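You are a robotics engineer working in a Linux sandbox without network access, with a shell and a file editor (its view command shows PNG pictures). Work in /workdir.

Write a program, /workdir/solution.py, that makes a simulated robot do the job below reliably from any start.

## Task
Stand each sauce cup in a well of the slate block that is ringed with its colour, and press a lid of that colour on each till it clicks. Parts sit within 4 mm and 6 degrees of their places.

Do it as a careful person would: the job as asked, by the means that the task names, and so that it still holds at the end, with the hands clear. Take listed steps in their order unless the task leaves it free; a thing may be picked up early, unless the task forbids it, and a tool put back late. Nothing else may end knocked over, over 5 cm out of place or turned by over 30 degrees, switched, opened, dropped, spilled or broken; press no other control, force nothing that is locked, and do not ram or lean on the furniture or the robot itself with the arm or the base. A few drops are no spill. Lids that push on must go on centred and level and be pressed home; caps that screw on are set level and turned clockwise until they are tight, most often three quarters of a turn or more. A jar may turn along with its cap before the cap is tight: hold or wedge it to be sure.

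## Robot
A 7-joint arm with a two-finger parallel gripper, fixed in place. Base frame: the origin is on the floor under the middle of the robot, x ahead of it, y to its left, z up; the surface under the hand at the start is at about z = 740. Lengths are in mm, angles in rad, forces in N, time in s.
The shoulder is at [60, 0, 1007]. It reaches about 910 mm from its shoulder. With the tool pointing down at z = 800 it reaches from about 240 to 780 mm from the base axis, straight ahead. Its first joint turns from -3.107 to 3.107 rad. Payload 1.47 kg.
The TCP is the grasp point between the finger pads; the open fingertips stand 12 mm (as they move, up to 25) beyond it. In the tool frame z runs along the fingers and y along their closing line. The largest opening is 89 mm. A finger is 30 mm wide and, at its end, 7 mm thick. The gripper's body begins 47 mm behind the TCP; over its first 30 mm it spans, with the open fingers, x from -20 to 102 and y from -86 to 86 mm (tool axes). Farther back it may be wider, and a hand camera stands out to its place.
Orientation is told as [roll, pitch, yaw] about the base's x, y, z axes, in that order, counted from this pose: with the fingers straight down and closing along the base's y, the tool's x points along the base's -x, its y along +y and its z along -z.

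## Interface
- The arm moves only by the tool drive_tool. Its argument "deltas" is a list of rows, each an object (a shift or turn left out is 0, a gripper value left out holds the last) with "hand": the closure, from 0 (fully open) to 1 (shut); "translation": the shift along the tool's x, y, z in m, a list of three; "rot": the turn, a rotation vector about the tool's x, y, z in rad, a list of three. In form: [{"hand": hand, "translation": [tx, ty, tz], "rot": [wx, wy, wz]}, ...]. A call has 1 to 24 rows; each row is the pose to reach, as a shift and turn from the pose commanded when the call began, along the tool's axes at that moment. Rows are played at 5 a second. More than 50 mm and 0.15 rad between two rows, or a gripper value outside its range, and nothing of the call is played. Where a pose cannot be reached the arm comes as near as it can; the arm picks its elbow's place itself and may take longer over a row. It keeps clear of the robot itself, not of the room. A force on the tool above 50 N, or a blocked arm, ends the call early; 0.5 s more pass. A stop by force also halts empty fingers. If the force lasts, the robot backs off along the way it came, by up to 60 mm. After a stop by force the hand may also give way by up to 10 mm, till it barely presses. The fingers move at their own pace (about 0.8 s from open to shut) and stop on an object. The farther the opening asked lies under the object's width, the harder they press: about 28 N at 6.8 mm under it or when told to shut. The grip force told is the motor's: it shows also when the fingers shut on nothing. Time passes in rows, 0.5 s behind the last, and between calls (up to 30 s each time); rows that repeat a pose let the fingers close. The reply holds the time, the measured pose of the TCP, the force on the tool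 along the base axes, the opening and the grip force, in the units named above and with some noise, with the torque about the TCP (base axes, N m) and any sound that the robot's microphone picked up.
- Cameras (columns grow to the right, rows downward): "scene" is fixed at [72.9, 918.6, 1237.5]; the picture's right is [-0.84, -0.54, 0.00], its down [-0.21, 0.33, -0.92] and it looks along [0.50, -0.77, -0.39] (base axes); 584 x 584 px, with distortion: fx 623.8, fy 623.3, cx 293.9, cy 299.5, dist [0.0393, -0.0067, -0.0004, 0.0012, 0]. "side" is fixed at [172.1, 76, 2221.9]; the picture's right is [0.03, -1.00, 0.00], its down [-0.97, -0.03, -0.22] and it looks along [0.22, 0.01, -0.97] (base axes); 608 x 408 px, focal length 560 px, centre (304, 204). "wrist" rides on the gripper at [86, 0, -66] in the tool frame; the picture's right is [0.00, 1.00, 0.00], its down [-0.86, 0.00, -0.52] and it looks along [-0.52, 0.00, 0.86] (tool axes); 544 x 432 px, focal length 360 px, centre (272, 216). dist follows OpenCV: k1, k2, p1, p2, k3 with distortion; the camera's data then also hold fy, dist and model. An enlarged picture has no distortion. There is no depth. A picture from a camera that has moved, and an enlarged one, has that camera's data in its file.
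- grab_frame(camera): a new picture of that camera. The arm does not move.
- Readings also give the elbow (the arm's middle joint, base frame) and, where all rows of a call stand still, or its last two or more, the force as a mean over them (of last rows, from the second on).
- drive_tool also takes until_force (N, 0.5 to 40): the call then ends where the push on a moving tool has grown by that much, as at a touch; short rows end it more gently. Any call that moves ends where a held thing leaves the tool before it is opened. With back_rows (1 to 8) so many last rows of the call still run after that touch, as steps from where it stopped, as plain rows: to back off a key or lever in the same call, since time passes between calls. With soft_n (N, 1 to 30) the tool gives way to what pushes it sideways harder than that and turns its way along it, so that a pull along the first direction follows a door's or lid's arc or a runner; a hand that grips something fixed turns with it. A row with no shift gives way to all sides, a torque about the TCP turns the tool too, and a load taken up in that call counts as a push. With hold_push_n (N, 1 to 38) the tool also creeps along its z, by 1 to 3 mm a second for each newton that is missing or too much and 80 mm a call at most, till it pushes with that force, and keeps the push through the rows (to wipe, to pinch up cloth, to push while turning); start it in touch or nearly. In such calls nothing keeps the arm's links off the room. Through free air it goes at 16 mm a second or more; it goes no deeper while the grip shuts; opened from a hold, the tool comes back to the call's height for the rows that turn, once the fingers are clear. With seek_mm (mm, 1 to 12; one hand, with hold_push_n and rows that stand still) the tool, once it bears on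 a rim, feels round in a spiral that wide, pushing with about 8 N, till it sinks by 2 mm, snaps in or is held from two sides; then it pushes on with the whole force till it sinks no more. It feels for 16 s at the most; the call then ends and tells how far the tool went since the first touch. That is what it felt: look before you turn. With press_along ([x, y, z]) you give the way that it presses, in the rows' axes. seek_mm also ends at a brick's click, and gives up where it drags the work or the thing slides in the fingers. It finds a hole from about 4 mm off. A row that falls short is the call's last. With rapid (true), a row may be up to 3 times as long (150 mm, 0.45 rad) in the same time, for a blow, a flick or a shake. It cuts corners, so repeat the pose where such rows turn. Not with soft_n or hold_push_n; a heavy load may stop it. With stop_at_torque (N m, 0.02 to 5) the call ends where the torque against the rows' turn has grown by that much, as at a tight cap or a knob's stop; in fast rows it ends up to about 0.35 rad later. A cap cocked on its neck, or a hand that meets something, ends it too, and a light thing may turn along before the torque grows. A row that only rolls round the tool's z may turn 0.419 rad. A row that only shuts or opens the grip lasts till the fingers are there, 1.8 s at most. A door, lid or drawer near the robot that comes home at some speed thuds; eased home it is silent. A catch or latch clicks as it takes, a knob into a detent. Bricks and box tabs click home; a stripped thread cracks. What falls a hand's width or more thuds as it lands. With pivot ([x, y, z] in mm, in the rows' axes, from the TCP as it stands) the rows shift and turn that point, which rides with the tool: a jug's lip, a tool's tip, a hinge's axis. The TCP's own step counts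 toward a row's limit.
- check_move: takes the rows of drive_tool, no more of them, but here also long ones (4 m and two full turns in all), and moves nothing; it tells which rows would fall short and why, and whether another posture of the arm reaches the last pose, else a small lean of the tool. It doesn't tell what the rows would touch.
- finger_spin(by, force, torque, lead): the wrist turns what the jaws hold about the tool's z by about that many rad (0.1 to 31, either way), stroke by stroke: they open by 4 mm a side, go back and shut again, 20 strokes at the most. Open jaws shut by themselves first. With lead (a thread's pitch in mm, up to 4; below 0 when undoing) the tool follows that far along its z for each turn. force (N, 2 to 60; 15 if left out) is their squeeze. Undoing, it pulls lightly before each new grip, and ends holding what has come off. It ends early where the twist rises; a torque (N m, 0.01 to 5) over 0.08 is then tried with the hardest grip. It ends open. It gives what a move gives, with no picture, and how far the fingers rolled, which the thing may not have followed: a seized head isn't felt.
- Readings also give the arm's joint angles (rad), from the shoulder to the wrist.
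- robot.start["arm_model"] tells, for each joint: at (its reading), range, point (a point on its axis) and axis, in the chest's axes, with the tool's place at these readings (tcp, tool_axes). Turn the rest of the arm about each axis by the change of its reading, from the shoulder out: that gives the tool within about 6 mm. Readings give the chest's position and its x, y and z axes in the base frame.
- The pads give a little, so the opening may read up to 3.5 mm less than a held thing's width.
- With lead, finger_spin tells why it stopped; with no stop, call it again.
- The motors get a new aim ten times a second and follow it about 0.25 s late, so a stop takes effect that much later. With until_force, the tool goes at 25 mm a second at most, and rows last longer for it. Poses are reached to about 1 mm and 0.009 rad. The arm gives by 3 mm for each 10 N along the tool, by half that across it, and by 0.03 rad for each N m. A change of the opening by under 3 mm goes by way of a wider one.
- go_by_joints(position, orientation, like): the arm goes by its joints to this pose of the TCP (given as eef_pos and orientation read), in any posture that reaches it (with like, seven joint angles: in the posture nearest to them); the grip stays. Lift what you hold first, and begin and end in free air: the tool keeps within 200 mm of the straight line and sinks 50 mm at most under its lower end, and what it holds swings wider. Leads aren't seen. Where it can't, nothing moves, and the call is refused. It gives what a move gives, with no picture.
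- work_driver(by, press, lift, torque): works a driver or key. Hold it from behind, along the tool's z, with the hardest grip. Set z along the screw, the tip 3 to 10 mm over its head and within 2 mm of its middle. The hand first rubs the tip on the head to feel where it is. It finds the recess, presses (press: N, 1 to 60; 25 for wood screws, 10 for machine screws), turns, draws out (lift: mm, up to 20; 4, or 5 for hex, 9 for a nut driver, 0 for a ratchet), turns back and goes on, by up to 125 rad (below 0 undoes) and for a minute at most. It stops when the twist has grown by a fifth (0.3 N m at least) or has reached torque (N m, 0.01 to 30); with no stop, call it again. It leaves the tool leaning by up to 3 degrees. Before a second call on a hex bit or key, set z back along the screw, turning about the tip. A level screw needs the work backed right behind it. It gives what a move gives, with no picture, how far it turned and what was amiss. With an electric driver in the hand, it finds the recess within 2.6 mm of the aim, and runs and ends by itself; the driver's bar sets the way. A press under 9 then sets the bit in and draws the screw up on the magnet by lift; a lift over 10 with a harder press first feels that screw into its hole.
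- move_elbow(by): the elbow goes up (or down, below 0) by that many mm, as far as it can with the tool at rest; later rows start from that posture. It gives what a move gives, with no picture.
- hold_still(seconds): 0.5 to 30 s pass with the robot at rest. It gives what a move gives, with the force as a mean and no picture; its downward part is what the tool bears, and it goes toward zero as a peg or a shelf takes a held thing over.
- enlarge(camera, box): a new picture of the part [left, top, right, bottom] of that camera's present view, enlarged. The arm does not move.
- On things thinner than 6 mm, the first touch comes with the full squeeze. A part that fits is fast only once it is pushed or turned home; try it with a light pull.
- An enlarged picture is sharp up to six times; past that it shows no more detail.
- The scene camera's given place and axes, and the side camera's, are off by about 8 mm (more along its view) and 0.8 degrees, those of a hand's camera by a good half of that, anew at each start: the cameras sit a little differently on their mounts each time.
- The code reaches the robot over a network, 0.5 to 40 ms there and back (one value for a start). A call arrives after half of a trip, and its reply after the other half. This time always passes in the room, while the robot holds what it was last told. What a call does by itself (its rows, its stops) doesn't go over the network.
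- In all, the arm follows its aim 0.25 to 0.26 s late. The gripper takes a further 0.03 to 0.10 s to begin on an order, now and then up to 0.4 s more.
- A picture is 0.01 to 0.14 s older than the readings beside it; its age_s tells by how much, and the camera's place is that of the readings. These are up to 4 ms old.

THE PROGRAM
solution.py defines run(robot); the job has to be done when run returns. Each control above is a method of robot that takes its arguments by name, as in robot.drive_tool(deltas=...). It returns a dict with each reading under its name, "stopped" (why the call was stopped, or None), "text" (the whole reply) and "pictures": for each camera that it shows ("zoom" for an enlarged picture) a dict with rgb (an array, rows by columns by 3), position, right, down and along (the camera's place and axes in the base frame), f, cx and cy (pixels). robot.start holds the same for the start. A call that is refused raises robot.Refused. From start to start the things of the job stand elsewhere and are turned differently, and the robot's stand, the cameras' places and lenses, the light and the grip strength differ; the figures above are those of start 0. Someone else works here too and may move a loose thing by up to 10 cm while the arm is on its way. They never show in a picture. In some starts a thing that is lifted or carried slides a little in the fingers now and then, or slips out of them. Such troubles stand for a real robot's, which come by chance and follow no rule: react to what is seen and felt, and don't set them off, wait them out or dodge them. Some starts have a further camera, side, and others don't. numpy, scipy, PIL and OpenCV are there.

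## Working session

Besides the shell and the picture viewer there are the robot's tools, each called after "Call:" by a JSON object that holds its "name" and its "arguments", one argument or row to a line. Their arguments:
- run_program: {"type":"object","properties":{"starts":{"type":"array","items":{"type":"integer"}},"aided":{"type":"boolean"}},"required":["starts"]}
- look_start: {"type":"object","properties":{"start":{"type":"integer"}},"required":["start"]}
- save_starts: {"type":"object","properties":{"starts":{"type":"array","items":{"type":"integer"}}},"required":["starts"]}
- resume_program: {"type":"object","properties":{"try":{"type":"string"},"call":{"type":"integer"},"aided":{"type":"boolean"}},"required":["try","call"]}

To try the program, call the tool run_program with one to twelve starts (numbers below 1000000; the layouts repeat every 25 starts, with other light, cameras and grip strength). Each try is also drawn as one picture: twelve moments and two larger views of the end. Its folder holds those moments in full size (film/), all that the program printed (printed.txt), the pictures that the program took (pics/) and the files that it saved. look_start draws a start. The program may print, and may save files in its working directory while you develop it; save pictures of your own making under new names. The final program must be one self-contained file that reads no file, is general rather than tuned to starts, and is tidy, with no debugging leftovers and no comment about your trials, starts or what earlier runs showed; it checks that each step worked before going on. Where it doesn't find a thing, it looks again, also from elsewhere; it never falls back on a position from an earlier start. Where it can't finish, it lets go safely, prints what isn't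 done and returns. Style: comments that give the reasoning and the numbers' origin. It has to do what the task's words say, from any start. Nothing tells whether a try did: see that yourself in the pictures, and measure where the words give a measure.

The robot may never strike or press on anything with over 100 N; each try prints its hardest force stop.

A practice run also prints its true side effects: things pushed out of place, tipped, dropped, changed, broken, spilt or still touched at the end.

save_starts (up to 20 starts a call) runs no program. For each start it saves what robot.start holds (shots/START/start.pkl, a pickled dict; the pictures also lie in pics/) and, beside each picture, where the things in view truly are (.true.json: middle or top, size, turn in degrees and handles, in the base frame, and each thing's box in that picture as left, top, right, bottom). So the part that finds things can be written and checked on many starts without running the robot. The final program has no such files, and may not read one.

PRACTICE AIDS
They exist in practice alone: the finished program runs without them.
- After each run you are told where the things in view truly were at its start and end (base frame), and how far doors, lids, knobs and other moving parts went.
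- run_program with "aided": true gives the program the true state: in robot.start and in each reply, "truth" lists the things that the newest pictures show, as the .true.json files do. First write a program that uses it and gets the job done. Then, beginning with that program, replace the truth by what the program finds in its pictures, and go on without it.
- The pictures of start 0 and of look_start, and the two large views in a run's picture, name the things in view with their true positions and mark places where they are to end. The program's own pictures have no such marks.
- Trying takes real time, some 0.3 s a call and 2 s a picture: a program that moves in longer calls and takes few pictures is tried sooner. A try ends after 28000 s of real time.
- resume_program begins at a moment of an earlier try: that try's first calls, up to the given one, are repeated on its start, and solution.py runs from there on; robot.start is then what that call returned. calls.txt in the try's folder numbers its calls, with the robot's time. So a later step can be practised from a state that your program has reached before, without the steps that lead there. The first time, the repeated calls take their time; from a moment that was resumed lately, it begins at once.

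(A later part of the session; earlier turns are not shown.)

```bash
cd /workdir; cat dev/x3.py; cat dev/build.sh; wc -l src/*.py; head -c 600 solution.py; grep -n "def draw_in" -A70 src/p6_job.py
```

```text
def run(robot):
    job=setup(robot); sc,arm,P=job.scene,job.arm,job.planner
    lid=part_at('lid','red',np.array([873,-248,740.]),0); sc.loose=[lid]
    R=lambda p:length((p.middle-arm.shoulder)[:2])
    for goal in (888,900,895):
        lid=job.inspect(lid)
        for _ in range(3):
            if R(lid)>goal-3: break
            out=unit((lid.middle-arm.shoulder)*[1,1,0]); sh=out*(goal-R(lid)+4)
            rot=turn(UP*(arm.bearing(lid.middle)+np.pi))@turn([0,np.radians(54),0])@TOOL_DOWN
            p=Pose(np.r_[(lid.middle-out*38)[:2],sc.table+3.5]-rot@[-15,0,tip_length(0)],rot)
            arm.grip(0); job.go(*P.way_to(p.shifted(UP*70),job.load())); job.feel(p.shifted(UP*10),4,5); job.feel(p,4,2)
            job.feel(p.shifted(sh),8,2); job.rise(); sc.loose=[]; lid=job.inspect(lid._replace(pose=lid.pose.shifted(sh)))
        print('out',lid.middle,round(R(lid)),bool(P.to_grip(lid)))
        try: lid=job.draw_in(lid); print(' in',lid.middle,round(R(lid)))
        except Stuck as e: print(e); job.rise(); lid=min(sc.loose,key=lambda p:length(p.middle-lid.middle))
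#!/bin/sh
# dev/build.sh [final|inject]
cd /workdir; cat src/p[1-9]*.py > solution.py
[ "$1" = final ] || cat dev/wrap.py >> solution.py
[ "$1" = inject ] && cat dev/inject.py >> solution.py
python3 -c "import solution" && echo built $1; rm -rf __pycache__
  344 src/p1_geom.py
  403 src/p2_vision.py
  235 src/p3_parts.py
  182 src/p4_scene.py
  204 src/p5_plan.py
  548 src/p6_job.py
 1916 total
"""Stand six sauce cups in the ringed wells of a slate block and snap their lids on.

The hand camera does all the looking. It is first calibrated on the block's rings. Each
part is then measured from close by, gripped in a pose that is in reach and clear of its
neighbours, measured again in the fingers, and set down by touch. Every step is checked by
sight, touch or sound, and one that failed is done again from a fresh look.

Lengths are in mm, angles in rad and forces in N, in the robot's base frame.
"""
from collections import namedtuple
from contextlib import suppress
from copy import copy272:    def draw_in(self, lid):
273-        """Slides in a lid that is too far out or too near the leaflet; gives it as it then lies."""
274-        shift = self.planner.to_slide(lid)
275-        if shift is None:
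276-            raise Stuck(f"the {lid} is hemmed in")
277-        # Just within its recess, whose wall takes over if the fingertips slip.
278-        spot = lid.face + unit(shift) * (RECESS_FOOT[0] - 3)
279-        self.touch(lid, level_pose(*spot), ALL_ROUND)
280-        self.drag(shift)
281-        self.rise()
282-        self.scene.forget(lid)
283-        drawn = self.inspect(lid._replace(pose=lid.pose.shifted(shift)))
284-        if drawn is None:
285-            raise Stuck(f"the {lid} has not followed the fingertips")
286-        return drawn
287-
288-    def fish_for(self, lid):
289-        """Gets the fingers round a lid that has fallen among the cups; gives it as it then lies.
290-
291-        Open fingers cannot come down there. Shut, they slide it to where it lies flat; as they
292-        open over it, they ease the cups aside within the play that these have in their wells.
293-        """
294-        arm, pocket = self.arm, self.scene.pocket_near(lid.middle)
295-        for _ in range(4):
296-            offset = (lid.middle - pocket.pos) * [1, 1, 0]
297-            self.touch(lid, Pose(lid.face - offset / 2, pocket.rot), (0, np.pi))
298-            if length(offset) < MOST_OFFSET and lid.tilt < MOST_TILT:
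299-                around = Pose(pocket.then(grip_pose("lid", 0, 0)).pos, arm.pose.rot)
300-                self.go(Pose(np.r_[pocket.pos[:2], arm.pose.pos[2] + 3], around.rot))
301-                arm.grip(RELEASE_OPENING["lid"] + MOST_OFFSET)
302-                if self.feel(around, 2 * TOUCH, 2):
303-                    break
304-                return lid
305-            self.drag(-offset)
306-            self.rise()
307-            lid = self.inspect(lid)
308-            if lid is None:
309-                break
310-        raise Stuck("a lid does not come free from among the cups")
311-
312-    def pick(self, part):
313-        """Grips and lifts a part. As the fingers shut, they centre it between them."""
314-        hold, on_block = self.planner.to_grip(part), self.scene.over_block(part.middle)
315-        if part.kind == "lid" and not (hold or on_block):
316-            part = self.draw_in(part)
317-            hold = self.planner.to_grip(part)
318-        if hold:
319-            self.reach_for(part, hold)
320-        elif part.kind == "lid" and on_block:
321-            part = self.fish_for(part)
322-        else:
323-            raise Stuck(f"the fingers cannot get at the {part}")
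324-        seen = self.confirm(part)
325-        self.arm.grip(0)
326-        self.scene.forget(part)
327-        in_hand = self.arm.pose.inverse().then(seen.pose)
328-        centring = [0, -in_hand.outer(UP * GRIP_HEIGHT[part.kind])[1], 0]
329-        self.held = part._replace(pose=in_hand.shifted(centring))
330-        self.check_hold()
331-        self.rise()
332-
333-    def aim(self, well):
334-        """Brings the held part over its place, and there measures it and the block.
335-
336-        Gives the hold at which the part will be home.
337-        """
338-        scene, kind = self.scene, self.held.kind
339-        for _ in range(5):
340-            hold = self.planner.to_put(self.held, scene.seat(kind, well))
341-            if hold is None:
342-                raise Stuck(f"the {self.held} cannot be put in place as it is held")
```

```bash
cd /workdir; tail -30 solution.py
```

```text
    _vi(self,picture,tool,opening,*a); self.n=len(_V)
    p=dict(picture); p['rgb']=cv2.imencode('.png',p['rgb'])[1]; _V.append((_N[0],p,tuple(tool),opening))
View.__init__=_vinit
_ji=Job.__init__
def _jinit(self,r): _J[0]=self; _ji(self,r)
Job.__init__=_jinit
class _R:
    def __init__(s,r): s.r=r; s.start=r.start; s.Refused=r.Refused; s.low=9999
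    def __getattr__(s,n):
        def f(**k):
            _N[0]+=1
            d=getattr(s.r,n)(**k)
            if n=='check_move' and 'fall short' in d['text']: _log('   check:',d['text'][:260].replace('\n',' '))
            if n=='drive_tool' and (d['stopped'] and 'until_force' not in k and 'seek_mm' not in k or 'short' in d['text']): _log('   STOP',d['text'][:400].replace('\n',' '))
            if 'heard' in d: _log('   heard',d['heard'])
            if 'elbow' in d: s.low=min(s.low,d['elbow'][2]); s.d=d
            for t in d.get('truth',[]):
                key=(t['name'],tuple(t['centre']),t['tilt'])
                if key not in _T: _T[key]=1; _log('      truth',*key)
            return d
        return f
_run=run
def run(robot):
    global _F
    _F=open('log.txt','w'); r=_R(robot)
    try: _run(r)
    except Exception: _log(_tb.format_exc()); print(_tb.format_exc()[-600:])
    j=_J[0]; s=j.scene
    print('calls',_N[0],'pics',len(_V),'t',r.d['t'],'cpu',round(_t.process_time()),'elbow',r.low)
    _pk.dump((_V,j.wood,tuple(j.mount_error),s.block and tuple(s.block),s.leaflet and tuple(s.leaflet)),open('views.pkl','wb'))
```

Call:
{"name": "resume_program", "arguments": {
  "try": "041_start253",
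  "call": 402,
  "aided": true
}}

```text
start 253: the program ran to its end; ended at 651 s after 142 calls; force stops 0; side effects: none; picture: runs/042_start253/film.png
truly, at the start (base frame, mm): slate sauce block middle [605.0, 55.0, 754.0], turned -90.0 degrees; tartar sauce cup middle [475.0, 276.0, 763.0], turned -81.0 degrees; hot sauce cup middle [533.0, 477.0, 758.0], turned 115.0 degrees; tartar sauce cup middle [600.0, 290.0, 766.0], turned -38.0 degrees; mustard sauce cup middle [509.0, 348.0, 766.0], turned -78.0 degrees; tartar sauce cup middle [704.0, 260.0, 766.0], turned 29.0 degrees; hot sauce cup middle [435.0, 189.0, 758.0], turned -92.0 degrees; cream cup lid middle [708.0, -163.0, 753.0], turned 49.0 degrees; red cup lid middle [547.0, -272.0, 753.0], turned 75.0 degrees; cream cup lid middle [475.0, -365.0, 745.0], turned 100.0 degrees; yellow cup lid middle [489.0, -179.0, 753.0], turned -83.0 degrees; cream cup lid middle [425.0, -54.0, 745.0], turned 118.0 degrees; red cup lid middle [873.0, -248.0, 745.0], turned -159.0 degrees; blue lid board middle [610.0, -210.0, 744.0], turned -90.0 degrees; brown cup board middle [610.0, 320.0, 744.0], turned -90.0 degrees
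truly, at the end (base frame, mm): slate sauce block middle [605.0, 55.0, 754.0], turned -90.0 degrees; tartar sauce cup middle [647.0, -27.0, 770.0], turned -81.0 degrees; hot sauce cup middle [648.0, 56.0, 770.0], turned 116.0 degrees; tartar sauce cup middle [648.0, 139.0, 770.0], turned -24.0 degrees; mustard sauce cup middle [562.0, 136.0, 770.0], turned -66.0 degrees; tartar sauce cup middle [564.0, 55.0, 770.0], turned 29.0 degrees; hot sauce cup middle [564.0, -27.0, 770.0], turned -92.0 degrees; cream cup lid middle [648.0, 139.0, 787.0], turned 63.0 degrees; red cup lid middle [648.0, 56.0, 787.0], turned 75.0 degrees; cream cup lid middle [475.0, -365.0, 745.0], turned 100.0 degrees; yellow cup lid middle [562.0, 136.0, 787.0], turned -82.0 degrees; cream cup lid middle [647.0, -27.0, 787.0], turned 106.0 degrees; red cup lid middle [886.0, -253.0, 745.0], turned -153.0 degrees; blue lid board middle [610.0, -210.0, 744.0], turned -90.0 degrees; sauce cup leaflet middle [865.0, 55.0, 873.0], turned -90.0 degrees
out [ 906.6 -258.6  745.6] 885 False
 in [ 860.8 -245.8  745.6] 838
out [ 918.5 -262.4  745.5] 898 False
 in [ 886.6 -253.9  745.6] 865
out [ 913.4 -259.8  745.5] 892 False
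 in [ 886.4 -253.1  745.5] 864
calls 142 pics 20 t 651.2 cpu 11 elbow 977.6
```

```bash
cd /workdir; dev/build.sh final; awk 'length>100' solution.py; python3 -m pyflakes solution.py 2>&1 | head; cat src/p1_geom.py
```

```text
built final
python3.13: No module named pyflakes
"""Stand six sauce cups in the ringed wells of a slate block and snap their lids on.

The hand camera does all the looking. It is first calibrated on the block's rings. Each
part is then measured from close by, gripped in a pose that is in reach and clear of its
neighbours, measured again in the fingers, and set down by touch. Every step is checked by
sight, touch or sound, and one that failed is done again from a fresh look.

Lengths are in mm, angles in rad and forces in N, in the robot's base frame.
"""
from collections import namedtuple
from contextlib import suppress
from copy import copy
from functools import cached_property, lru_cache, partial
from itertools import islice, product
from operator import itemgetter

import cv2
import numpy as np
from scipy.ndimage import gaussian_filter1d, minimum_filter1d
from scipy.spatial.transform import Rotation

# Sizes of the things, as measured with the calibrated camera, the jaws and by touch.
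BLOCK_SIZE = (250.0, 170.0, 28.0)
WELL_PITCH = 82.0
WELL_DEPTH = 16.0
RING_RADII = (24.0, 33.0)
RING_HEIGHT = 28.6              # the rings stand a little proud of the slate
BOARD_SIZE = (250.0, 200.0, 8.0)
LEAFLET_SIZE = (193.0, 420.0, 265.0)    # depth of its foot, width, height
LEAFLET_SLOPE = 134.0           # how far the sheet's top lies behind its lower edge
LEAFLET_PROP = 320.0            # the width of the prop behind the sheet
LEAFLET_FOOT = 4.0              # the thickness of the card that it stands on
RADIUS = {"cup": 24.5, "lid": 28.0}
HEIGHT = {"cup": 36.0, "lid": 9.5}
LID_OVERLAP = 6.0               # a lid that is home reaches this far under the cup's rim

# From the robot's description.
TABLE_GUESS = 740.0             # refined by the calibration
FULL_OPENING = 89.0
PAD_HALF_WIDTH = 15.0
TOOL_DOWN = np.diag([-1.0, 1.0, -1.0])
CAMERA_PLACE = np.array([86.0, 0.0, -66.0])
CAMERA_ALONG = np.array([-0.517, 0.0, 0.856])
ROWS_PER_CALL = 24
ROW_SHIFT, ROW_TURN = 42.0, 0.13        # a little under the limits, 50 mm and 0.15 rad

UP = np.array([0.0, 0.0, 1.0])


class Stuck(Exception):
    """A step cannot be done as things are; the message tells why."""


# --------------------------------------------------------------------------- geometry

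def unit(v):
    v = np.asarray(v, float)
    return v / np.maximum(np.linalg.norm(v, axis=-1, keepdims=True), 1e-12)


def length(v):
    return float(np.linalg.norm(v))


def wrap(angle):
    return (angle + np.pi) % (2 * np.pi) - np.pi


def angle_between(a, b):
    return float(np.arccos(np.clip(unit(a) @ unit(b), -1, 1)))


def turn(rotvec):
    return Rotation.from_rotvec(rotvec).as_matrix()


def turn_between(a, b):
    """The rotation vector, in a's axes, that takes the axes a to the axes b."""
    return Rotation.from_matrix(a.T @ b).as_rotvec()


def swing(a, b):
    """The rotation vector of the shortest turn from direction a to direction b."""
    axis = np.cross(a, b)
    if length(axis) < 1e-9:
        axis = np.cross(a, np.eye(3)[np.argmin(np.abs(a))])
    return unit(axis) * angle_between(a, b)


def circle(radius, height, count):
    angles = np.linspace(0, 2 * np.pi, count, endpoint=False)
    return np.c_[radius * np.cos(angles), radius * np.sin(angles), np.full(count, height)]


class Pose(namedtuple("Pose", "pos rot")):
    """A place and three axes (the columns of rot)."""

    def outer(self, points):
        return np.asarray(points) @ self.rot.T + self.pos

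    def inner(self, points):
        return (np.asarray(points) - self.pos) @ self.rot

    def then(self, other):
        return Pose(self.outer(other.pos), self.rot @ other.rot)

    def inverse(self):
        return Pose(-self.pos @ self.rot, self.rot.T)

    def shifted(self, by):
        return Pose(self.pos + by, self.rot)

    @property
    def axis(self):
        return self.rot[:, 2]


def level_pose(x=0.0, y=0.0, z=0.0, yaw=0.0):
    return Pose(np.array([x, y, z], float), turn(UP * yaw))


class Box(namedtuple("Box", "pose low high")):
    """An obstacle that spans low..high in the axes of its pose."""

    def distance(self, points):
        local = self.pose.inner(points)
        return _outside_by(np.maximum(np.subtract(self.low, local), local - self.high))


class Drum(namedtuple("Drum", "pose radius height")):
    """A cylindrical obstacle that stands on its pose."""

    def distance(self, points):
        x, y, z = self.pose.inner(points).T
        return _outside_by(np.c_[np.hypot(x, y) - self.radius, np.maximum(-z, z - self.height)])


def _outside_by(excess):
    """Signed distance from a solid, given how far each point exceeds each of its bounds."""
    return np.linalg.norm(np.maximum(excess, 0), axis=1) + np.minimum(excess.max(axis=1), 0)


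def slab(pose, size, margin=0.0):
    """A box that stands on its pose, wider all round by the margin."""
    half_x, half_y = size[0] / 2 + margin, size[1] / 2 + margin
    return Box(pose, (-half_x, -half_y, -500.0), (half_x, half_y, size[2]))


def clearance(points, obstacles):
    return min((float(o.distance(points).min()) for o in obstacles), default=np.inf)


def tip_length(opening):
    """How far the fingertips stand beyond the TCP.

    The fingers ride on 55 mm links, which gives the described 12 mm when they are open and
    25 mm at most, at an opening of 18 mm.
    """
    return np.sqrt(55.0 ** 2 - (opening / 2 - 9.0) ** 2) - 29.9


def finger_boxes(opening):
    """Fingertips, fingers and links as (low, high) corners in the tool frame."""
    gap, tip = opening / 2, tip_length(opening)
    boxes = []
    # Half width, inner and outer face from the pad, and extent behind the tip, from pictures.
    for half, inner, outer, front, back in ((15, 0, 7, 0, 12), (15, 0, 14, 12, 36),
                                            (15, 0, 26, 36, 58), (12, 10, 44, 62, 100)):
        boxes.append(((-half, gap + inner, tip - back), (half, gap + outer, tip - front)))
        boxes.append(((-half, -gap - outer, tip - back), (half, -gap - inner, tip - front)))
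    return boxes


# The gripper's body in two steps, the box on its back, the wrist, the camera and its stalk.
BODY_BOXES = (((-26, -51, -80), (26, 51, -47)), ((-36, -51, -150), (36, 51, -80)),
              ((-56, -25, -125), (-33, 25, -79)), ((-42, -50, -290), (42, 50, -150)),
              ((72, -15, -92), (104, 15, -52)), ((36, -6, -125), (72, 6, -80)))


def box_skin(low, high, spacing):
    """Points on the faces of a box."""
    ticks = [np.linspace(a, b, int(np.ceil((b - a) / spacing)) + 1) for a, b in zip(low, high)]
    grid = np.stack(np.meshgrid(*ticks), axis=-1).reshape(-1, 3)
    return grid[((grid == low) | (grid == high)).any(axis=1)]


@lru_cache(maxsize=None)
def hand_points(opening):
    """Points on the hand's surface, closer together on the fingers, which work near things."""
    return np.vstack([box_skin(*box, 10) for box in finger_boxes(opening)[:4]]
                     + [box_skin(*box, 16) for box in finger_boxes(opening)[4:]]
                     + [box_skin(*box, 26) for box in BODY_BOXES])


WRIST_BALL = 55 * unit(box_skin((-1, -1, -1), (1, 1, 1), 1))    # encloses the wrist joint


# --------------------------------------------------------------------------- the arm

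class Arm:
    """Moves the tool through poses of the base frame and keeps the newest readings."""

    def __init__(self, robot):
        self.robot = robot
        self.clicks = 0
        self._read(robot.start)
        model = robot.start["arm_model"]
        point = np.array(model["point"])
        self.shoulder = point[1] + robot.start["chest position"]
        self.span = length(point[3] - point[1]) + length(point[4] - point[3])
        self.wrist_offset = length(np.cross(point[6] - point[4], model["axis"][6]))
        self.hand_length = abs((model["tcp"] - point[4]) @ model["axis"][6])

    def _read(self, reply):
        rot = Rotation.from_euler("xyz", reply["orientation"]).as_matrix() @ TOOL_DOWN
        self.pose = Pose(np.array(reply["eef_pos"], float), rot)
        self.opening = reply["opening"]
        self.push = reply["contact_force"][2]
        self.joints = reply["joint angles"]
        self.stopped = reply["stopped"]
        self.clicks += any(sound in str(reply.get("heard")) for sound in ("snap", "click"))

    def wrist(self, pose):
        """The wrist joint lies behind the tool and off its axis, on the shoulder's side."""
        side = unit(pose.inner(self.shoulder)[:2])
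        return pose.outer(np.r_[side * self.wrist_offset, -self.hand_length])

    def slack(self, pose):
        """How much of the arm's span from shoulder to wrist is left over at this pose."""
        return self.span - length(self.wrist(pose) - self.shoulder)

    def room(self, pose, points, obstacles):
        """How far the wrist, and the points that ride with the tool, keep from the obstacles."""
        return clearance(np.vstack([pose.outer(points), self.wrist(pose) + WRIST_BALL]), obstacles)

    def bearing(self, pos):
        return np.arctan2(pos[1] - self.shoulder[1], pos[0] - self.shoulder[0])

    def polar(self, bearing, reach, z):
        """The place at that bearing and reach from the robot's axis."""
        return np.r_[self.shoulder[:2] + reach * np.array([np.cos(bearing), np.sin(bearing)]), z]

    def lean_and_twist(self, pose):
        """Splits the tool's turn into a lean from the vertical and a twist about its axis.

        With no twist the camera points away from the robot and the last joint is in the
        middle of its range; that joint reads about minus the twist.
        """
        lean = swing(-UP, pose.axis)
        level = turn(-lean) @ pose.rot
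        return lean, wrap(np.arctan2(level[1, 0], level[0, 0]) - self.bearing(pose.pos))

    def compose(self, pos, lean, twist):
        yaw = twist + self.bearing(pos) + np.pi
        return Pose(np.asarray(pos, float), turn(lean) @ turn(UP * yaw) @ TOOL_DOWN)

    def path(self, goals, shift=ROW_SHIFT):
        """Poses, one for each row, along straight lines through the goals.

        The twist is blended, not the shortest turn taken, so that the last joint never has
        to pass its end stop.
        """
        pos = self.pose.pos
        lean, twist = self.lean_and_twist(self.pose)
        twist = wrap(twist + self.joints[6]) - self.joints[6]
        poses = [self.pose]
        for goal in goals:
            goal_lean, goal_twist = self.lean_and_twist(goal)
            count = max(1, int(np.ceil(length(goal.pos - pos) / shift)))
            while True:
                leg = [self.compose(pos + (goal.pos - pos) * t, lean + (goal_lean - lean) * t,
                                    twist + (goal_twist - twist) * t)
                       for t in np.arange(1, count + 1) / count]
                worst = max(length(turn_between(a.rot, b.rot))
                            for a, b in zip(poses[-1:] + leg, leg))
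                if worst <= ROW_TURN:
                    break
                count = int(np.ceil(count * worst / ROW_TURN))
            poses += leg
            pos, lean, twist = goal.pos, goal_lean, goal_twist
        return poses[1:]

    def _rows(self, poses, opening=None):
        """Rows count from the measured pose, so each call also takes out the last one's error."""
        grip = {} if opening is None else {"hand": float(1 - opening / FULL_OPENING)}
        return [{"translation": (self.pose.inner(p.pos) / 1000).tolist(),
                 "rot": turn_between(self.pose.rot, p.rot).tolist(), **grip} for p in poses]

    def _call(self, control, **arguments):
        try:
            self._read(control(**arguments))
        except self.robot.Refused as refusal:
            raise Stuck(f"a move was refused: {refusal}") from refusal

    def play(self, poses, opening=None, **options):
        """Plays the poses; tells whether they ran to their end."""
        for first in range(0, len(poses), ROWS_PER_CALL):
            rows = self._rows(poses[first:first + ROWS_PER_CALL], opening)
            self._call(self.robot.drive_tool, deltas=rows, **options)
            if self.stopped:
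                return False
        return True

    def move(self, *goals, shift=ROW_SHIFT, **options):
        return self.play(self.path(goals, shift), **options)

    def grip(self, opening):
        self.play([self.pose], opening)

    def rest(self):
        self._read(self.robot.hold_still(seconds=0.5))

    def seek(self, width, push):
        """Bears down and feels round in a spiral till the held thing sinks in."""
        down = (-UP @ self.pose.rot).tolist()
        self.play([self.pose] * 3, seek_mm=width, hold_push_n=push, press_along=down)

    def is_wound(self):
        """As the elbow drifts aside, the first joint turns away from the tool, toward its stop.

        At the table's ends the stop is 2.3 rad away, and one part may take half of that.
        """
        return abs(self.joints[0] - self.bearing(self.wrist(self.pose))) > 0.8

    def unwind(self, pos):
        """Goes by the joints to point down at pos, with the elbow up and the wrist untwisted.

        In that posture the arm is farthest from the table and all joints from their stops.
        """
        bearing = self.bearing(pos)
        self._call(self.robot.go_by_joints, position=pos.tolist(),
                   orientation=[0.0, 0.0, float(wrap(bearing + np.pi))],
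                   like=[float(bearing), -0.3, 0.0, 2.1, 0.0, 1.3, 0.0])

    def can_reach(self, goals):
        """Asks the robot whether it would get through the goals from where it is."""
        poses = self.path(goals)
        stride = int(np.ceil(len(poses) / ROWS_PER_CALL))
        try:
            reply = self.robot.check_move(deltas=self._rows(poses[::-stride][::-1]))
        except self.robot.Refused:
            return False
        return "fall short" not in reply["text"]
```

```bash
cd /workdir; cat src/p6_job.py
```

```text
# --------------------------------------------------------------------------- the job

MOST_SETBACKS = 16      # in the whole job
MOST_FRUITLESS = 9      # turns in a row with nothing placed; a fallen cup may take four
CLOSE_LOOK = 215.0      # camera to part: about as near as the fingers keep clear of the table
BLOCK_LOOK = 290.0      # camera to block: about as near as the whole block stays in the picture
CARRY_SHIFT = 25.0      # half the top speed, since the cups are open
TOUCH = 4.0             # ten times the noise of the force reading
GIVE = 0.52             # mm by which arm and motors yield to each newton of a downward push
SNAP_PUSH = 16.0        # the stiffest lids click at 14 N; at much more, the pads slide
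FIRM_PUSH = 28.0        # twice what such a lid needs
DRAG_PUSH = 5.0         # enough for the fingertips to slide a lid over the slate
DRAG_LAG = 3.0          # the arm yields by so much before the lid follows
TIP_OVER = (19.0, 3.5)  # aside and down: a lid on its edge swings 40 degrees between the pads
SNAP_TRAVEL = 1.3       # how far a lid sinks as it clicks
SEEK_WIDTH, SEEK_PUSH = 2.5, 13.0       # a spiral wider than the cup's play would tip the cup
MOST_SLANT = 0.72       # a part held more aslant hides the block from the camera


class Job:
    def __init__(self, robot):
        self.robot = robot
        self.arm = Arm(robot)
        self.scene = Scene()
        self.planner = Planner(self.arm, self.scene)
        self.mount_error = level_pose()
        self.wood = None
        self.held = None        # the part in the fingers, with its pose in the tool's axes
        self.tried = []         # the places of the parts and seats tried so far
        self.old_clicks = 0     # those heard before the held part came down
        self.surveys = self.setbacks = 0

    # ---- moving

    def load(self):
        """The points that ride with the tool."""
        points = hand_points(round(self.arm.opening))
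        return points if self.held is None else np.vstack([points, self.held.skin])

    def carried(self):
        """The held part where it is now."""
        return self.held._replace(pose=self.arm.pose.then(self.held.pose))

    def check_hold(self):
        """Pads give by up to 3.5 mm; with less opening than that, the part has gone."""
        if self.held is not None and self.arm.opening < 2 * RADIUS[self.held.kind] - 8:
            part, self.held = self.carried(), None
            below = level_pose(*part.middle[:2], self.scene.table)
            self.scene.loose.append(part._replace(pose=below))      # the first place to look
            raise Stuck(f"the {part} is not in the fingers")

    def go(self, *way, **options):
        if self.held is not None:
            options.setdefault("shift", CARRY_SHIFT)
        if not self.arm.move(*way, **options):
            why = self.arm.stopped
            self.arm.rest()
            self.check_hold()
            raise Stuck(f"the arm was stopped: {why}")
        self.check_hold()

    def feel(self, goal, force, shift):
        """Creeps toward the goal by so much a row; tells whether something stopped it."""
        stopped = not self.arm.move(goal, shift=shift, until_force=force)
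        self.check_hold()
        return stopped

    def rise(self):
        hover = self.planner.hover(self.arm.pose, self.load())
        if length(hover.pos - self.arm.pose.pos) > 4:
            self.go(hover, shift=15)

    def unwind(self):
        """Rows leave the elbow wherever it drifts to; this puts it back, high up near the robot."""
        arm = self.arm
        home = arm.polar(arm.bearing(arm.pose.pos), 400, self.scene.table + 300)
        # A move by the joints may stray, so all but its last hand's length is done in rows.
        with suppress(Stuck):
            if length(arm.pose.pos - home) > 130:
                self.go(*self.planner.way_to(arm.compose(home, np.zeros(3), 0), self.load()) or [])
            if length(arm.pose.pos - home) < 130:
                arm.unwind(home)

    def press(self, force):
        """Bears down from a touch with that force, then eases off so that the arm cannot spring."""
        arm = self.arm
        self.feel(arm.pose.shifted(-UP * (SNAP_TRAVEL + GIVE * force)), force, 1)
        if arm.push > TOUCH:
            self.go(arm.pose.shifted(UP * GIVE * (arm.push - TOUCH)))

    def drag(self, shift):
        """Bears down lightly from a touch, and moves on by the shift."""
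        self.go(self.arm.pose.shifted(-UP * GIVE * DRAG_PUSH))
        self.feel(self.arm.pose.shifted(shift + unit(shift) * DRAG_LAG), 2 * TOUCH, 2)

    def let_go(self, opening):
        part, self.held = self.carried(), None
        self.arm.grip(opening)
        return part

    # ---- looking

    def look(self):
        """A picture is up to 0.14 s older than its pose, so the arm comes to rest first."""
        self.arm.rest()
        picture = self.robot.grab_frame(camera="wrist")["pictures"]["wrist"]
        view = View(picture, self.arm.pose, self.arm.opening, self.mount_error, self.wood)
        self.scene.mask_leaflet(view)
        return view

    def go_and_look(self, way):
        """Empty fingers open wide on the way, out of the picture."""
        self.go(*way, opening=None if self.held else FULL_OPENING)
        return self.look()

    def look_at(self, target, distance, twists=(None, None)):
        """Views of the target from several sides."""
        views = []
        for twist in twists:
            way = self.planner.to_see(target, distance, self.load(), views[-1:], twist)
            if way:
                views.append(self.go_and_look(way))
        if not views:
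            raise Stuck("no pose in reach shows the place")
        return views

    def look_at_block(self, **options):
        return self.look_at(self.scene.block.outer(UP * RING_HEIGHT), BLOCK_LOOK, **options)

    def survey(self):
        """Views of the whole table from 500 mm over it, on a far and a near arc.

        The tool stays above the leaflet's top. Every other survey looks from between the
        stations of the last, and from lower down.
        """
        arm, other = self.arm, self.surveys % 2
        self.surveys += 1
        self.unwind()
        far = (55, 33, 11, -11, -33, -55) if other else (42, 21, 0, -21, -42)
        near = (-54, -18, 18, 54) if other else (-36, 0, 36)
        stations = [(b, 490, 42) for b in far] + [(b, 410, 24) for b in near]
        side = 1 if arm.pose.pos[1] > 0 else -1
        views = []
        for degrees, reach, lean in stations:
            bearing = side * np.radians(degrees)
            pos = arm.polar(bearing, reach, self.scene.table + 390 - 60 * other)
            pose = arm.compose(pos, turn(UP * bearing) @ [0, -np.radians(lean), 0], 0)
            way = self.planner.way_to(pose, self.load())
            if way:
                views.append(self.go_and_look(way))
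        if not views:
            raise Stuck("the arm cannot get up over the table")
        return views

    def get_to_know(self):
        """Calibrates the camera and finds everything on the table."""
        scene, views = self.scene, []
        while (scene.block is None or scene.leaflet is None) and self.surveys < 2:
            views = self.survey()
            self.wood = wood_tone(views)
            for view in views:
                view.wood = self.wood
            scene.block = find_block(views, scene.table)
            scene.leaflet = scene.leaflet or find_leaflet(views, scene.table)
        if scene.block is None:
            raise Stuck("the slate block is not to be seen")
        close = self.look_at_block(twists=(1.8, 0.6, -0.6, -1.8))
        self.mount_error, (scene.block, score) = calibrate(views + close, scene.block)
        if score < SURE:
            raise Stuck("the camera cannot be calibrated on the block")
        scene.table = scene.block.pos[2]
        scene.rings = ring_colours(close, scene.block)
        scene.leaflet = find_leaflet(views, scene.table) or scene.leaflet
        for view in views:
            scene.mask_leaflet(view)
        scene.tabletop = find_tabletop(views, scene.table, scene.tabletop)
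        scene.boards = find_boards(views, scene.table)
        scene.take_stock(views)

    def look_round(self):
        """A later survey, which also finds the block if it has been moved."""
        scene, views = self.scene, self.survey()
        if not (scene.track_block(views) or scene.refind_block(views)):
            raise Stuck("the slate block is not to be seen")
        scene.tabletop = find_tabletop(views, scene.table, scene.tabletop)
        scene.boards = find_boards(views, scene.table)
        return views

    def search(self, kind):
        """The loose parts that wells wait for, nearest first. Lacking any, it surveys anew."""
        scene = self.scene
        # The last survey also follows up faint spots.
        for least in (None, CLEAR_SPOT, CLEAR_SPOT / 2):
            if least:
                scene.take_stock(self.look_round(), least)
            parts = [p for p in scene.loose if p.kind == kind and scene.open_wells(kind, p.colour)]
            if parts:
                break
        return sorted(parts, key=lambda p: length(p.middle - self.arm.pose.pos))

    def inspect(self, guess):
        """Measures a part and its neighbours from close by. Gives None if it is not there."""
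        self.scene.forget(guess)        # and for good, should no view of it be had
        views = self.look_at(guess.middle, CLOSE_LOOK)
        self.scene.loose.insert(0, guess)
        self.scene.take_stock(views)
        alike = [p for p in self.scene.loose
                 if str(p) == str(guess) and length(p.middle - guess.middle) < 45]
        return min(alike, key=lambda p: length(p.middle - guess.middle), default=None)

    def measure_held(self, view):
        """A part can slide along the pads and swing about the line between them."""
        tool, expected = view.tool, self.carried()
        freedom = {"doubt": (4, 1, 4, 0.03, 0.08, 0.03), "axes": tool.rot}
        part, score = best_fit([view], [expected], **freedom)
        if score < 0.7:
            kind, colour, pose = expected
            hinge = pose.outer(UP * GRIP_HEIGHT[kind])
            guesses = [part_at(kind, colour, hinge + tool.rot @ [x, 0, z], GRIP_HEIGHT[kind],
                               turn(tool.rot[:, 1] * pitch) @ pose.axis)
                       for x, z in ((0, 0), (-7, 0), (7, 0), (0, 7))
                       for pitch in (0, -0.25, 0.25, -0.55, 0.55, -0.9, 0.9)]
            other, other_score = best_fit([view], guesses, **freedom)
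            if other_score > score + 0.05:
                part, score = other, other_score
        if score < LIKELY:
            raise Stuck(f"the {expected} cannot be made out in the fingers")
        self.held = part._replace(pose=tool.inverse().then(part.pose))

    def measure_seated(self, views, kind, well):
        """Tells whether the views show such a part in its place, and notes just where."""
        part, score = self.scene.fit_seated(views, kind, self.scene.rings[well], well)
        seated = score > LIKELY and self.scene.sits_in(part, well)
        if seated:
            self.scene.locate_cup(part, well)
        return seated

    # ---- handling

    def confirm(self, part):
        """The part as a new picture shows it; someone may have moved it since the last."""
        seen, score = best_fit([self.look()], [part], doubt=(3, 3, 0.5, 0.02, 0.02, 0.02))
        if score < LIKELY or length(seen.middle - part.middle) > 4:
            raise Stuck(f"the {part} is no longer where it was")
        return seen

    def reach_for(self, part, hold):
        self.go(*hold.way, opening=hold.opening)
        # Three stages, since each takes out the error of the one before.
        self.go(hold.hover)
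        self.confirm(part)
        for gap, shift in ((12, 5), (0, 3)):
            if self.feel(hold.short_by(gap), TOUCH, shift):
                raise Stuck(f"the fingers met something on the way to the {part}")

    def touch(self, lid, spot, yaws):
        """Sets the shut fingertips on a spot of the lid's top."""
        arm = self.arm
        # The fingers grow longer as they shut, so the hand first draws back by as much.
        self.go(arm.pose.shifted(arm.pose.axis * (tip_length(arm.opening) - tip_length(0))))
        arm.grip(0)
        hold = self.planner.to_touch(lid, spot, yaws)
        if hold is None:
            raise Stuck(f"the fingertips cannot get at the {lid}")
        self.go(*hold.way)
        if not any(self.feel(goal, TOUCH, shift) for goal, shift in (
                (hold.short_by(22), 5), (hold.short_by(10), 4), (hold.pose.shifted(-UP * 10), 1))):
            raise Stuck(f"the fingertips do not meet the {lid}")

    def draw_in(self, lid):
        """Slides in a lid that is too far out or too near the leaflet; gives it as it then lies."""
        shift = self.planner.to_slide(lid)
        if shift is None:
            raise Stuck(f"the {lid} is hemmed in")
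        # Just within its recess, whose wall takes over if the fingertips slip.
        spot = lid.face + unit(shift) * (RECESS_FOOT[0] - 3)
        self.touch(lid, level_pose(*spot), ALL_ROUND)
        self.drag(shift)
        self.rise()
        self.scene.forget(lid)
        drawn = self.inspect(lid._replace(pose=lid.pose.shifted(shift)))
        if drawn is None:
            raise Stuck(f"the {lid} has not followed the fingertips")
        return drawn

    def fish_for(self, lid):
        """Gets the fingers round a lid that has fallen among the cups; gives it as it then lies.

        Open fingers cannot come down there. Shut, they slide it to where it lies flat; as they
        open over it, they ease the cups aside within the play that these have in their wells.
        """
        arm, pocket = self.arm, self.scene.pocket_near(lid.middle)
        for _ in range(4):
            offset = (lid.middle - pocket.pos) * [1, 1, 0]
            self.touch(lid, Pose(lid.face - offset / 2, pocket.rot), (0, np.pi))
            if length(offset) < MOST_OFFSET and lid.tilt < MOST_TILT:
                around = Pose(pocket.then(grip_pose("lid", 0, 0)).pos, arm.pose.rot)
                self.go(Pose(np.r_[pocket.pos[:2], arm.pose.pos[2] + 3], around.rot))
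                arm.grip(RELEASE_OPENING["lid"] + MOST_OFFSET)
                if self.feel(around, 2 * TOUCH, 2):
                    break
                return lid
            self.drag(-offset)
            self.rise()
            lid = self.inspect(lid)
            if lid is None:
                break
        raise Stuck("a lid does not come free from among the cups")

    def pick(self, part):
        """Grips and lifts a part. As the fingers shut, they centre it between them."""
        hold, on_block = self.planner.to_grip(part), self.scene.over_block(part.middle)
        if part.kind == "lid" and not (hold or on_block):
            part = self.draw_in(part)
            hold = self.planner.to_grip(part)
        if hold:
            self.reach_for(part, hold)
        elif part.kind == "lid" and on_block:
            part = self.fish_for(part)
        else:
            raise Stuck(f"the fingers cannot get at the {part}")
        seen = self.confirm(part)
        self.arm.grip(0)
        self.scene.forget(part)
        in_hand = self.arm.pose.inverse().then(seen.pose)
        centring = [0, -in_hand.outer(UP * GRIP_HEIGHT[part.kind])[1], 0]
        self.held = part._replace(pose=in_hand.shifted(centring))
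        self.check_hold()
        self.rise()

    def aim(self, well):
        """Brings the held part over its place, and there measures it and the block.

        Gives the hold at which the part will be home.
        """
        scene, kind = self.scene, self.held.kind
        for _ in range(5):
            hold = self.planner.to_put(self.held, scene.seat(kind, well))
            if hold is None:
                raise Stuck(f"the {self.held} cannot be put in place as it is held")
            self.go(*hold.way)
            view = self.look()
            self.check_hold()
            self.measure_held(view)
            if not scene.track_block([view.without([self.carried()])]):
                self.set_down()
                self.look_round()
                raise Stuck("the block is no longer where it was")
            now = self.carried().pose
            seat = Pose(scene.seat(kind, well).pos, turn(swing(now.axis, UP)) @ now.rot)
            home = seat.then(self.held.pose.inverse())
            # A larger correction is planned, and measured, anew.
            if (length(home.pos - hold.pose.pos) < 4
                    and length(turn_between(home.rot, hold.pose.rot)) < 0.1):
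                return hold._replace(pose=home)
        raise Stuck(f"the {self.held} does not come to rest over its place")

    def insert(self, well):
        """Lowers the held part into its place till it touches, and gives the hold there.

        What misses stops on a rim, short of home by nearly the whole depth that it should go
        in. The tapered cups have 4 mm of play for that, but a lid has only 1 mm, which is
        about the arm's accuracy: it may have to feel its way.
        """
        arm, kind = self.arm, self.held.kind
        depth = WELL_DEPTH if kind == "cup" else LID_OVERLAP
        for _ in range(2):
            hold = self.aim(well)
            nearly_home = hold.pose.pos[2] + 3
            self.old_clicks = arm.clicks
            touched = any(self.feel(hold.pose.shifted(UP * gap), TOUCH, shift)
                          for gap, shift in ((depth + 12, 5), (depth + 3, 3), (-5, 1.2)))
            if kind == "lid" and touched and not self.clicked() and arm.pose.pos[2] > nearly_home:
                arm.seek(SEEK_WIDTH, SEEK_PUSH)
            if self.clicked() or touched and arm.pose.pos[2] < nearly_home:
                return hold
            self.rise()
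        part = self.held
        self.set_down()
        # Something may have fallen into the well or onto the cup.
        self.scene.placed.discard(("cup", well))
        self.inspect(Part("cup", part.colour, self.scene.seat("cup", well)))
        raise Stuck(f"the {part} does not go into its place")

    def clicked(self):
        return self.arm.clicks > self.old_clicks

    def stand_cup(self, well):
        hold = self.insert(well)
        cup = self.let_go(hold.opening)
        self.scene.loose.append(cup)
        self.rise()
        if not self.measure_seated([self.look()], "cup", well):
            raise Stuck(f"the {cup} does not sit in its well")
        self.scene.note_placed(cup, well)

    def press_lid(self, well):
        """A lid let go on the rim would cock, so it is pushed home while still held."""
        hold = self.insert(well)
        if not self.clicked():
            self.press(SNAP_PUSH)
        lid = self.let_go(hold.opening)
        self.scene.loose.append(lid)
        self.rise()
        if not self.clicked():
            if not self.measure_seated([self.look()], "lid", well):
                raise Stuck(f"the {lid} does not sit on its cup")
            # The grip may be too weak to push it home, so the fingertips press on its middle.
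            self.touch(lid, self.scene.seat("lid", well).shifted(UP * HEIGHT["lid"]), ALL_ROUND)
            self.press(FIRM_PUSH)
            self.rise()
            # A lid clicks only once, so an earlier click that no other lid accounts for will do.
            if self.arm.clicks <= sum(kind == "lid" for kind, _ in self.scene.placed):
                raise Stuck(f"the {lid} does not click")
        self.scene.note_placed(lid, well)

    def set_down(self):
        """Puts the held part on a free spot, to be gripped anew.

        It is put upright if the hand can lean that far. If not, a cup is laid down with its
        mouth to one side, where the next hold can lean well over the mouth; a lid is stood on
        its edge, to be tipped over, or else left upside down.
        """
        kind, colour, _ = self.held
        tilts = (0, LYING_TILT, -LYING_TILT) if kind == "cup" else np.radians([0, 90, -90, 180])
        for tilt, spot in product(tilts, self.planner.free_spots()[:12:3]):
            outward = unit((spot - self.arm.shoulder) * [1, 1, 0])
            target = part_at(kind, colour, spot, HEIGHT[kind] / 2, turn(outward * tilt) @ UP)
            on_table = target.pose.shifted(UP * (spot[2] - target.skin[:, 2].min()))
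            hold = self.planner.to_put(self.held, on_table)
            if hold:
                self.go(*hold.way)
                break
        self.lower_and_let_go()

    def lower_and_let_go(self):
        """A lid on its edge might roll away, so it is first tipped toward its underside."""
        drop = self.carried().skin[:, 2].min() - self.scene.table
        start = self.arm.pose
        if not self.feel(start.shifted(-UP * (drop - 10)), TOUCH, 4):
            self.feel(start.shifted(-UP * (drop + 10)), TOUCH, 1.2)
        if self.held.kind == "lid" and abs(self.carried().pose.axis[2]) < 0.3:
            self.drag(-TIP_OVER[0] * self.carried().pose.axis - TIP_OVER[1] * UP)
        self.scene.loose.append(self.let_go(RELEASE_OPENING[self.held.kind]))
        self.rise()

    def recover(self):
        """Gets the hand empty and up in free air, wherever a step broke off."""
        for last_resort in (False, False, True):
            with suppress(Stuck):
                if self.held is not None and last_resort:
                    self.lower_and_let_go()
                self.rise()
                if self.held is not None:
                    self.set_down()
                return

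    def review_block(self):
        """Looks the block over, and strikes off what is not in its place after all."""
        scene = self.scene
        views = self.look_at_block()
        if not scene.track_block(views):
            self.look_round()
            views = self.look_at_block()
        for kind, well in sorted(scene.placed):
            covered = kind == "cup" and ("lid", well) in scene.placed
            if not (covered or self.measure_seated(views, kind, well)):
                closer = self.look_at(scene.placed_part(kind, well).face, CLOSE_LOOK)
                if not self.measure_seated(closer, kind, well):
                    scene.strike_off(kind, well)

    def choose(self, options, place_of):
        """The first of the options; one that was tried twice in vain lets the others go ahead."""
        def tries(option):
            return sum(length(place_of(option) - place) < 20 for place in self.tried)

        option = min(options, key=lambda option: tries(option) // 2)
        self.tried.append(place_of(option))
        return option

    def place_next(self, kind, candidates):
        """Places one of the candidates. What has fallen on the block is cleared away first."""
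        scene = self.scene
        fallen = [p for p in scene.loose if scene.over_block(p.middle)]
        part = self.inspect(self.choose(fallen + candidates, lambda p: p.middle))
        if part is None:
            return
        self.pick(part)
        wells = scene.open_wells(kind, part.colour) if part.kind == kind else []
        if not wells or angle_between(self.held.pose.axis, -UP) > MOST_SLANT:
            self.set_down()
            return
        # The farthest well first, so that later parts are not carried over it.
        wells.sort(key=lambda w: -length(scene.seat(kind, w).pos - part.middle))
        well = self.choose(wells, lambda w: scene.seat(kind, w).pos)
        (self.stand_cup if kind == "cup" else self.press_lid)(well)

    def place_all(self, kind):
        """Places the parts of one kind, for as long as that makes headway."""
        scene, fruitless = self.scene, 0
        while (scene.open_wells(kind)
               and fruitless < MOST_FRUITLESS and self.setbacks < MOST_SETBACKS):
            # If the block has been moved, the parts in it are seen anew and counted twice.
            if len(scene.all_parts()) > 2 * len(WELLS):
                self.review_block()
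            candidates = self.search(kind)
            if not candidates:
                return
            if fruitless or self.arm.is_wound():
                self.unwind()
            before = len(scene.placed)
            self.attempt(self.place_next, kind, candidates)
            fruitless = 0 if len(scene.placed) > before else fruitless + 1

    def attempt(self, step, *arguments):
        try:
            step(*arguments)
        except Stuck as why:
            print(f"Setback: {why}.")
            self.setbacks += 1
            self.recover()

    def undone(self):
        if not self.scene.rings:
            return ["all cups and lids"]
        return [f"a {ring} {kind}" for kind in ("cup", "lid")
                for well, ring in enumerate(self.scene.rings)
                if (kind, well) not in self.scene.placed]

    def work(self):
        """All cups, then all lids, with a look at each result; again if something is amiss."""
        for _ in range(3):
            if not self.scene.rings:
                self.attempt(self.get_to_know)
            for kind in ("cup", "lid"):
                if self.scene.open_wells(kind):
                    self.attempt(self.place_all, kind)
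                    self.attempt(self.review_block)


def run(robot):
    job = Job(robot)
    job.work()
    undone = job.undone()
    print("Not in place: " + ", ".join(undone) + "." if undone
          else "All cups stand in their wells, and all lids have clicked on.")
```

```bash
cd /workdir; rm -rf dev/src_043; cp -r src dev/src_043; dev/build.sh final; tail -3 solution.py; df -h . | tail -1
```

```text
built final
    undone = job.undone()
    print("Not in place: " + ", ".join(undone) + "." if undone
          else "All cups stand in their wells, and all lids have clicked on.")
/dev/vda        252G  7.7G   74G  10% /
```

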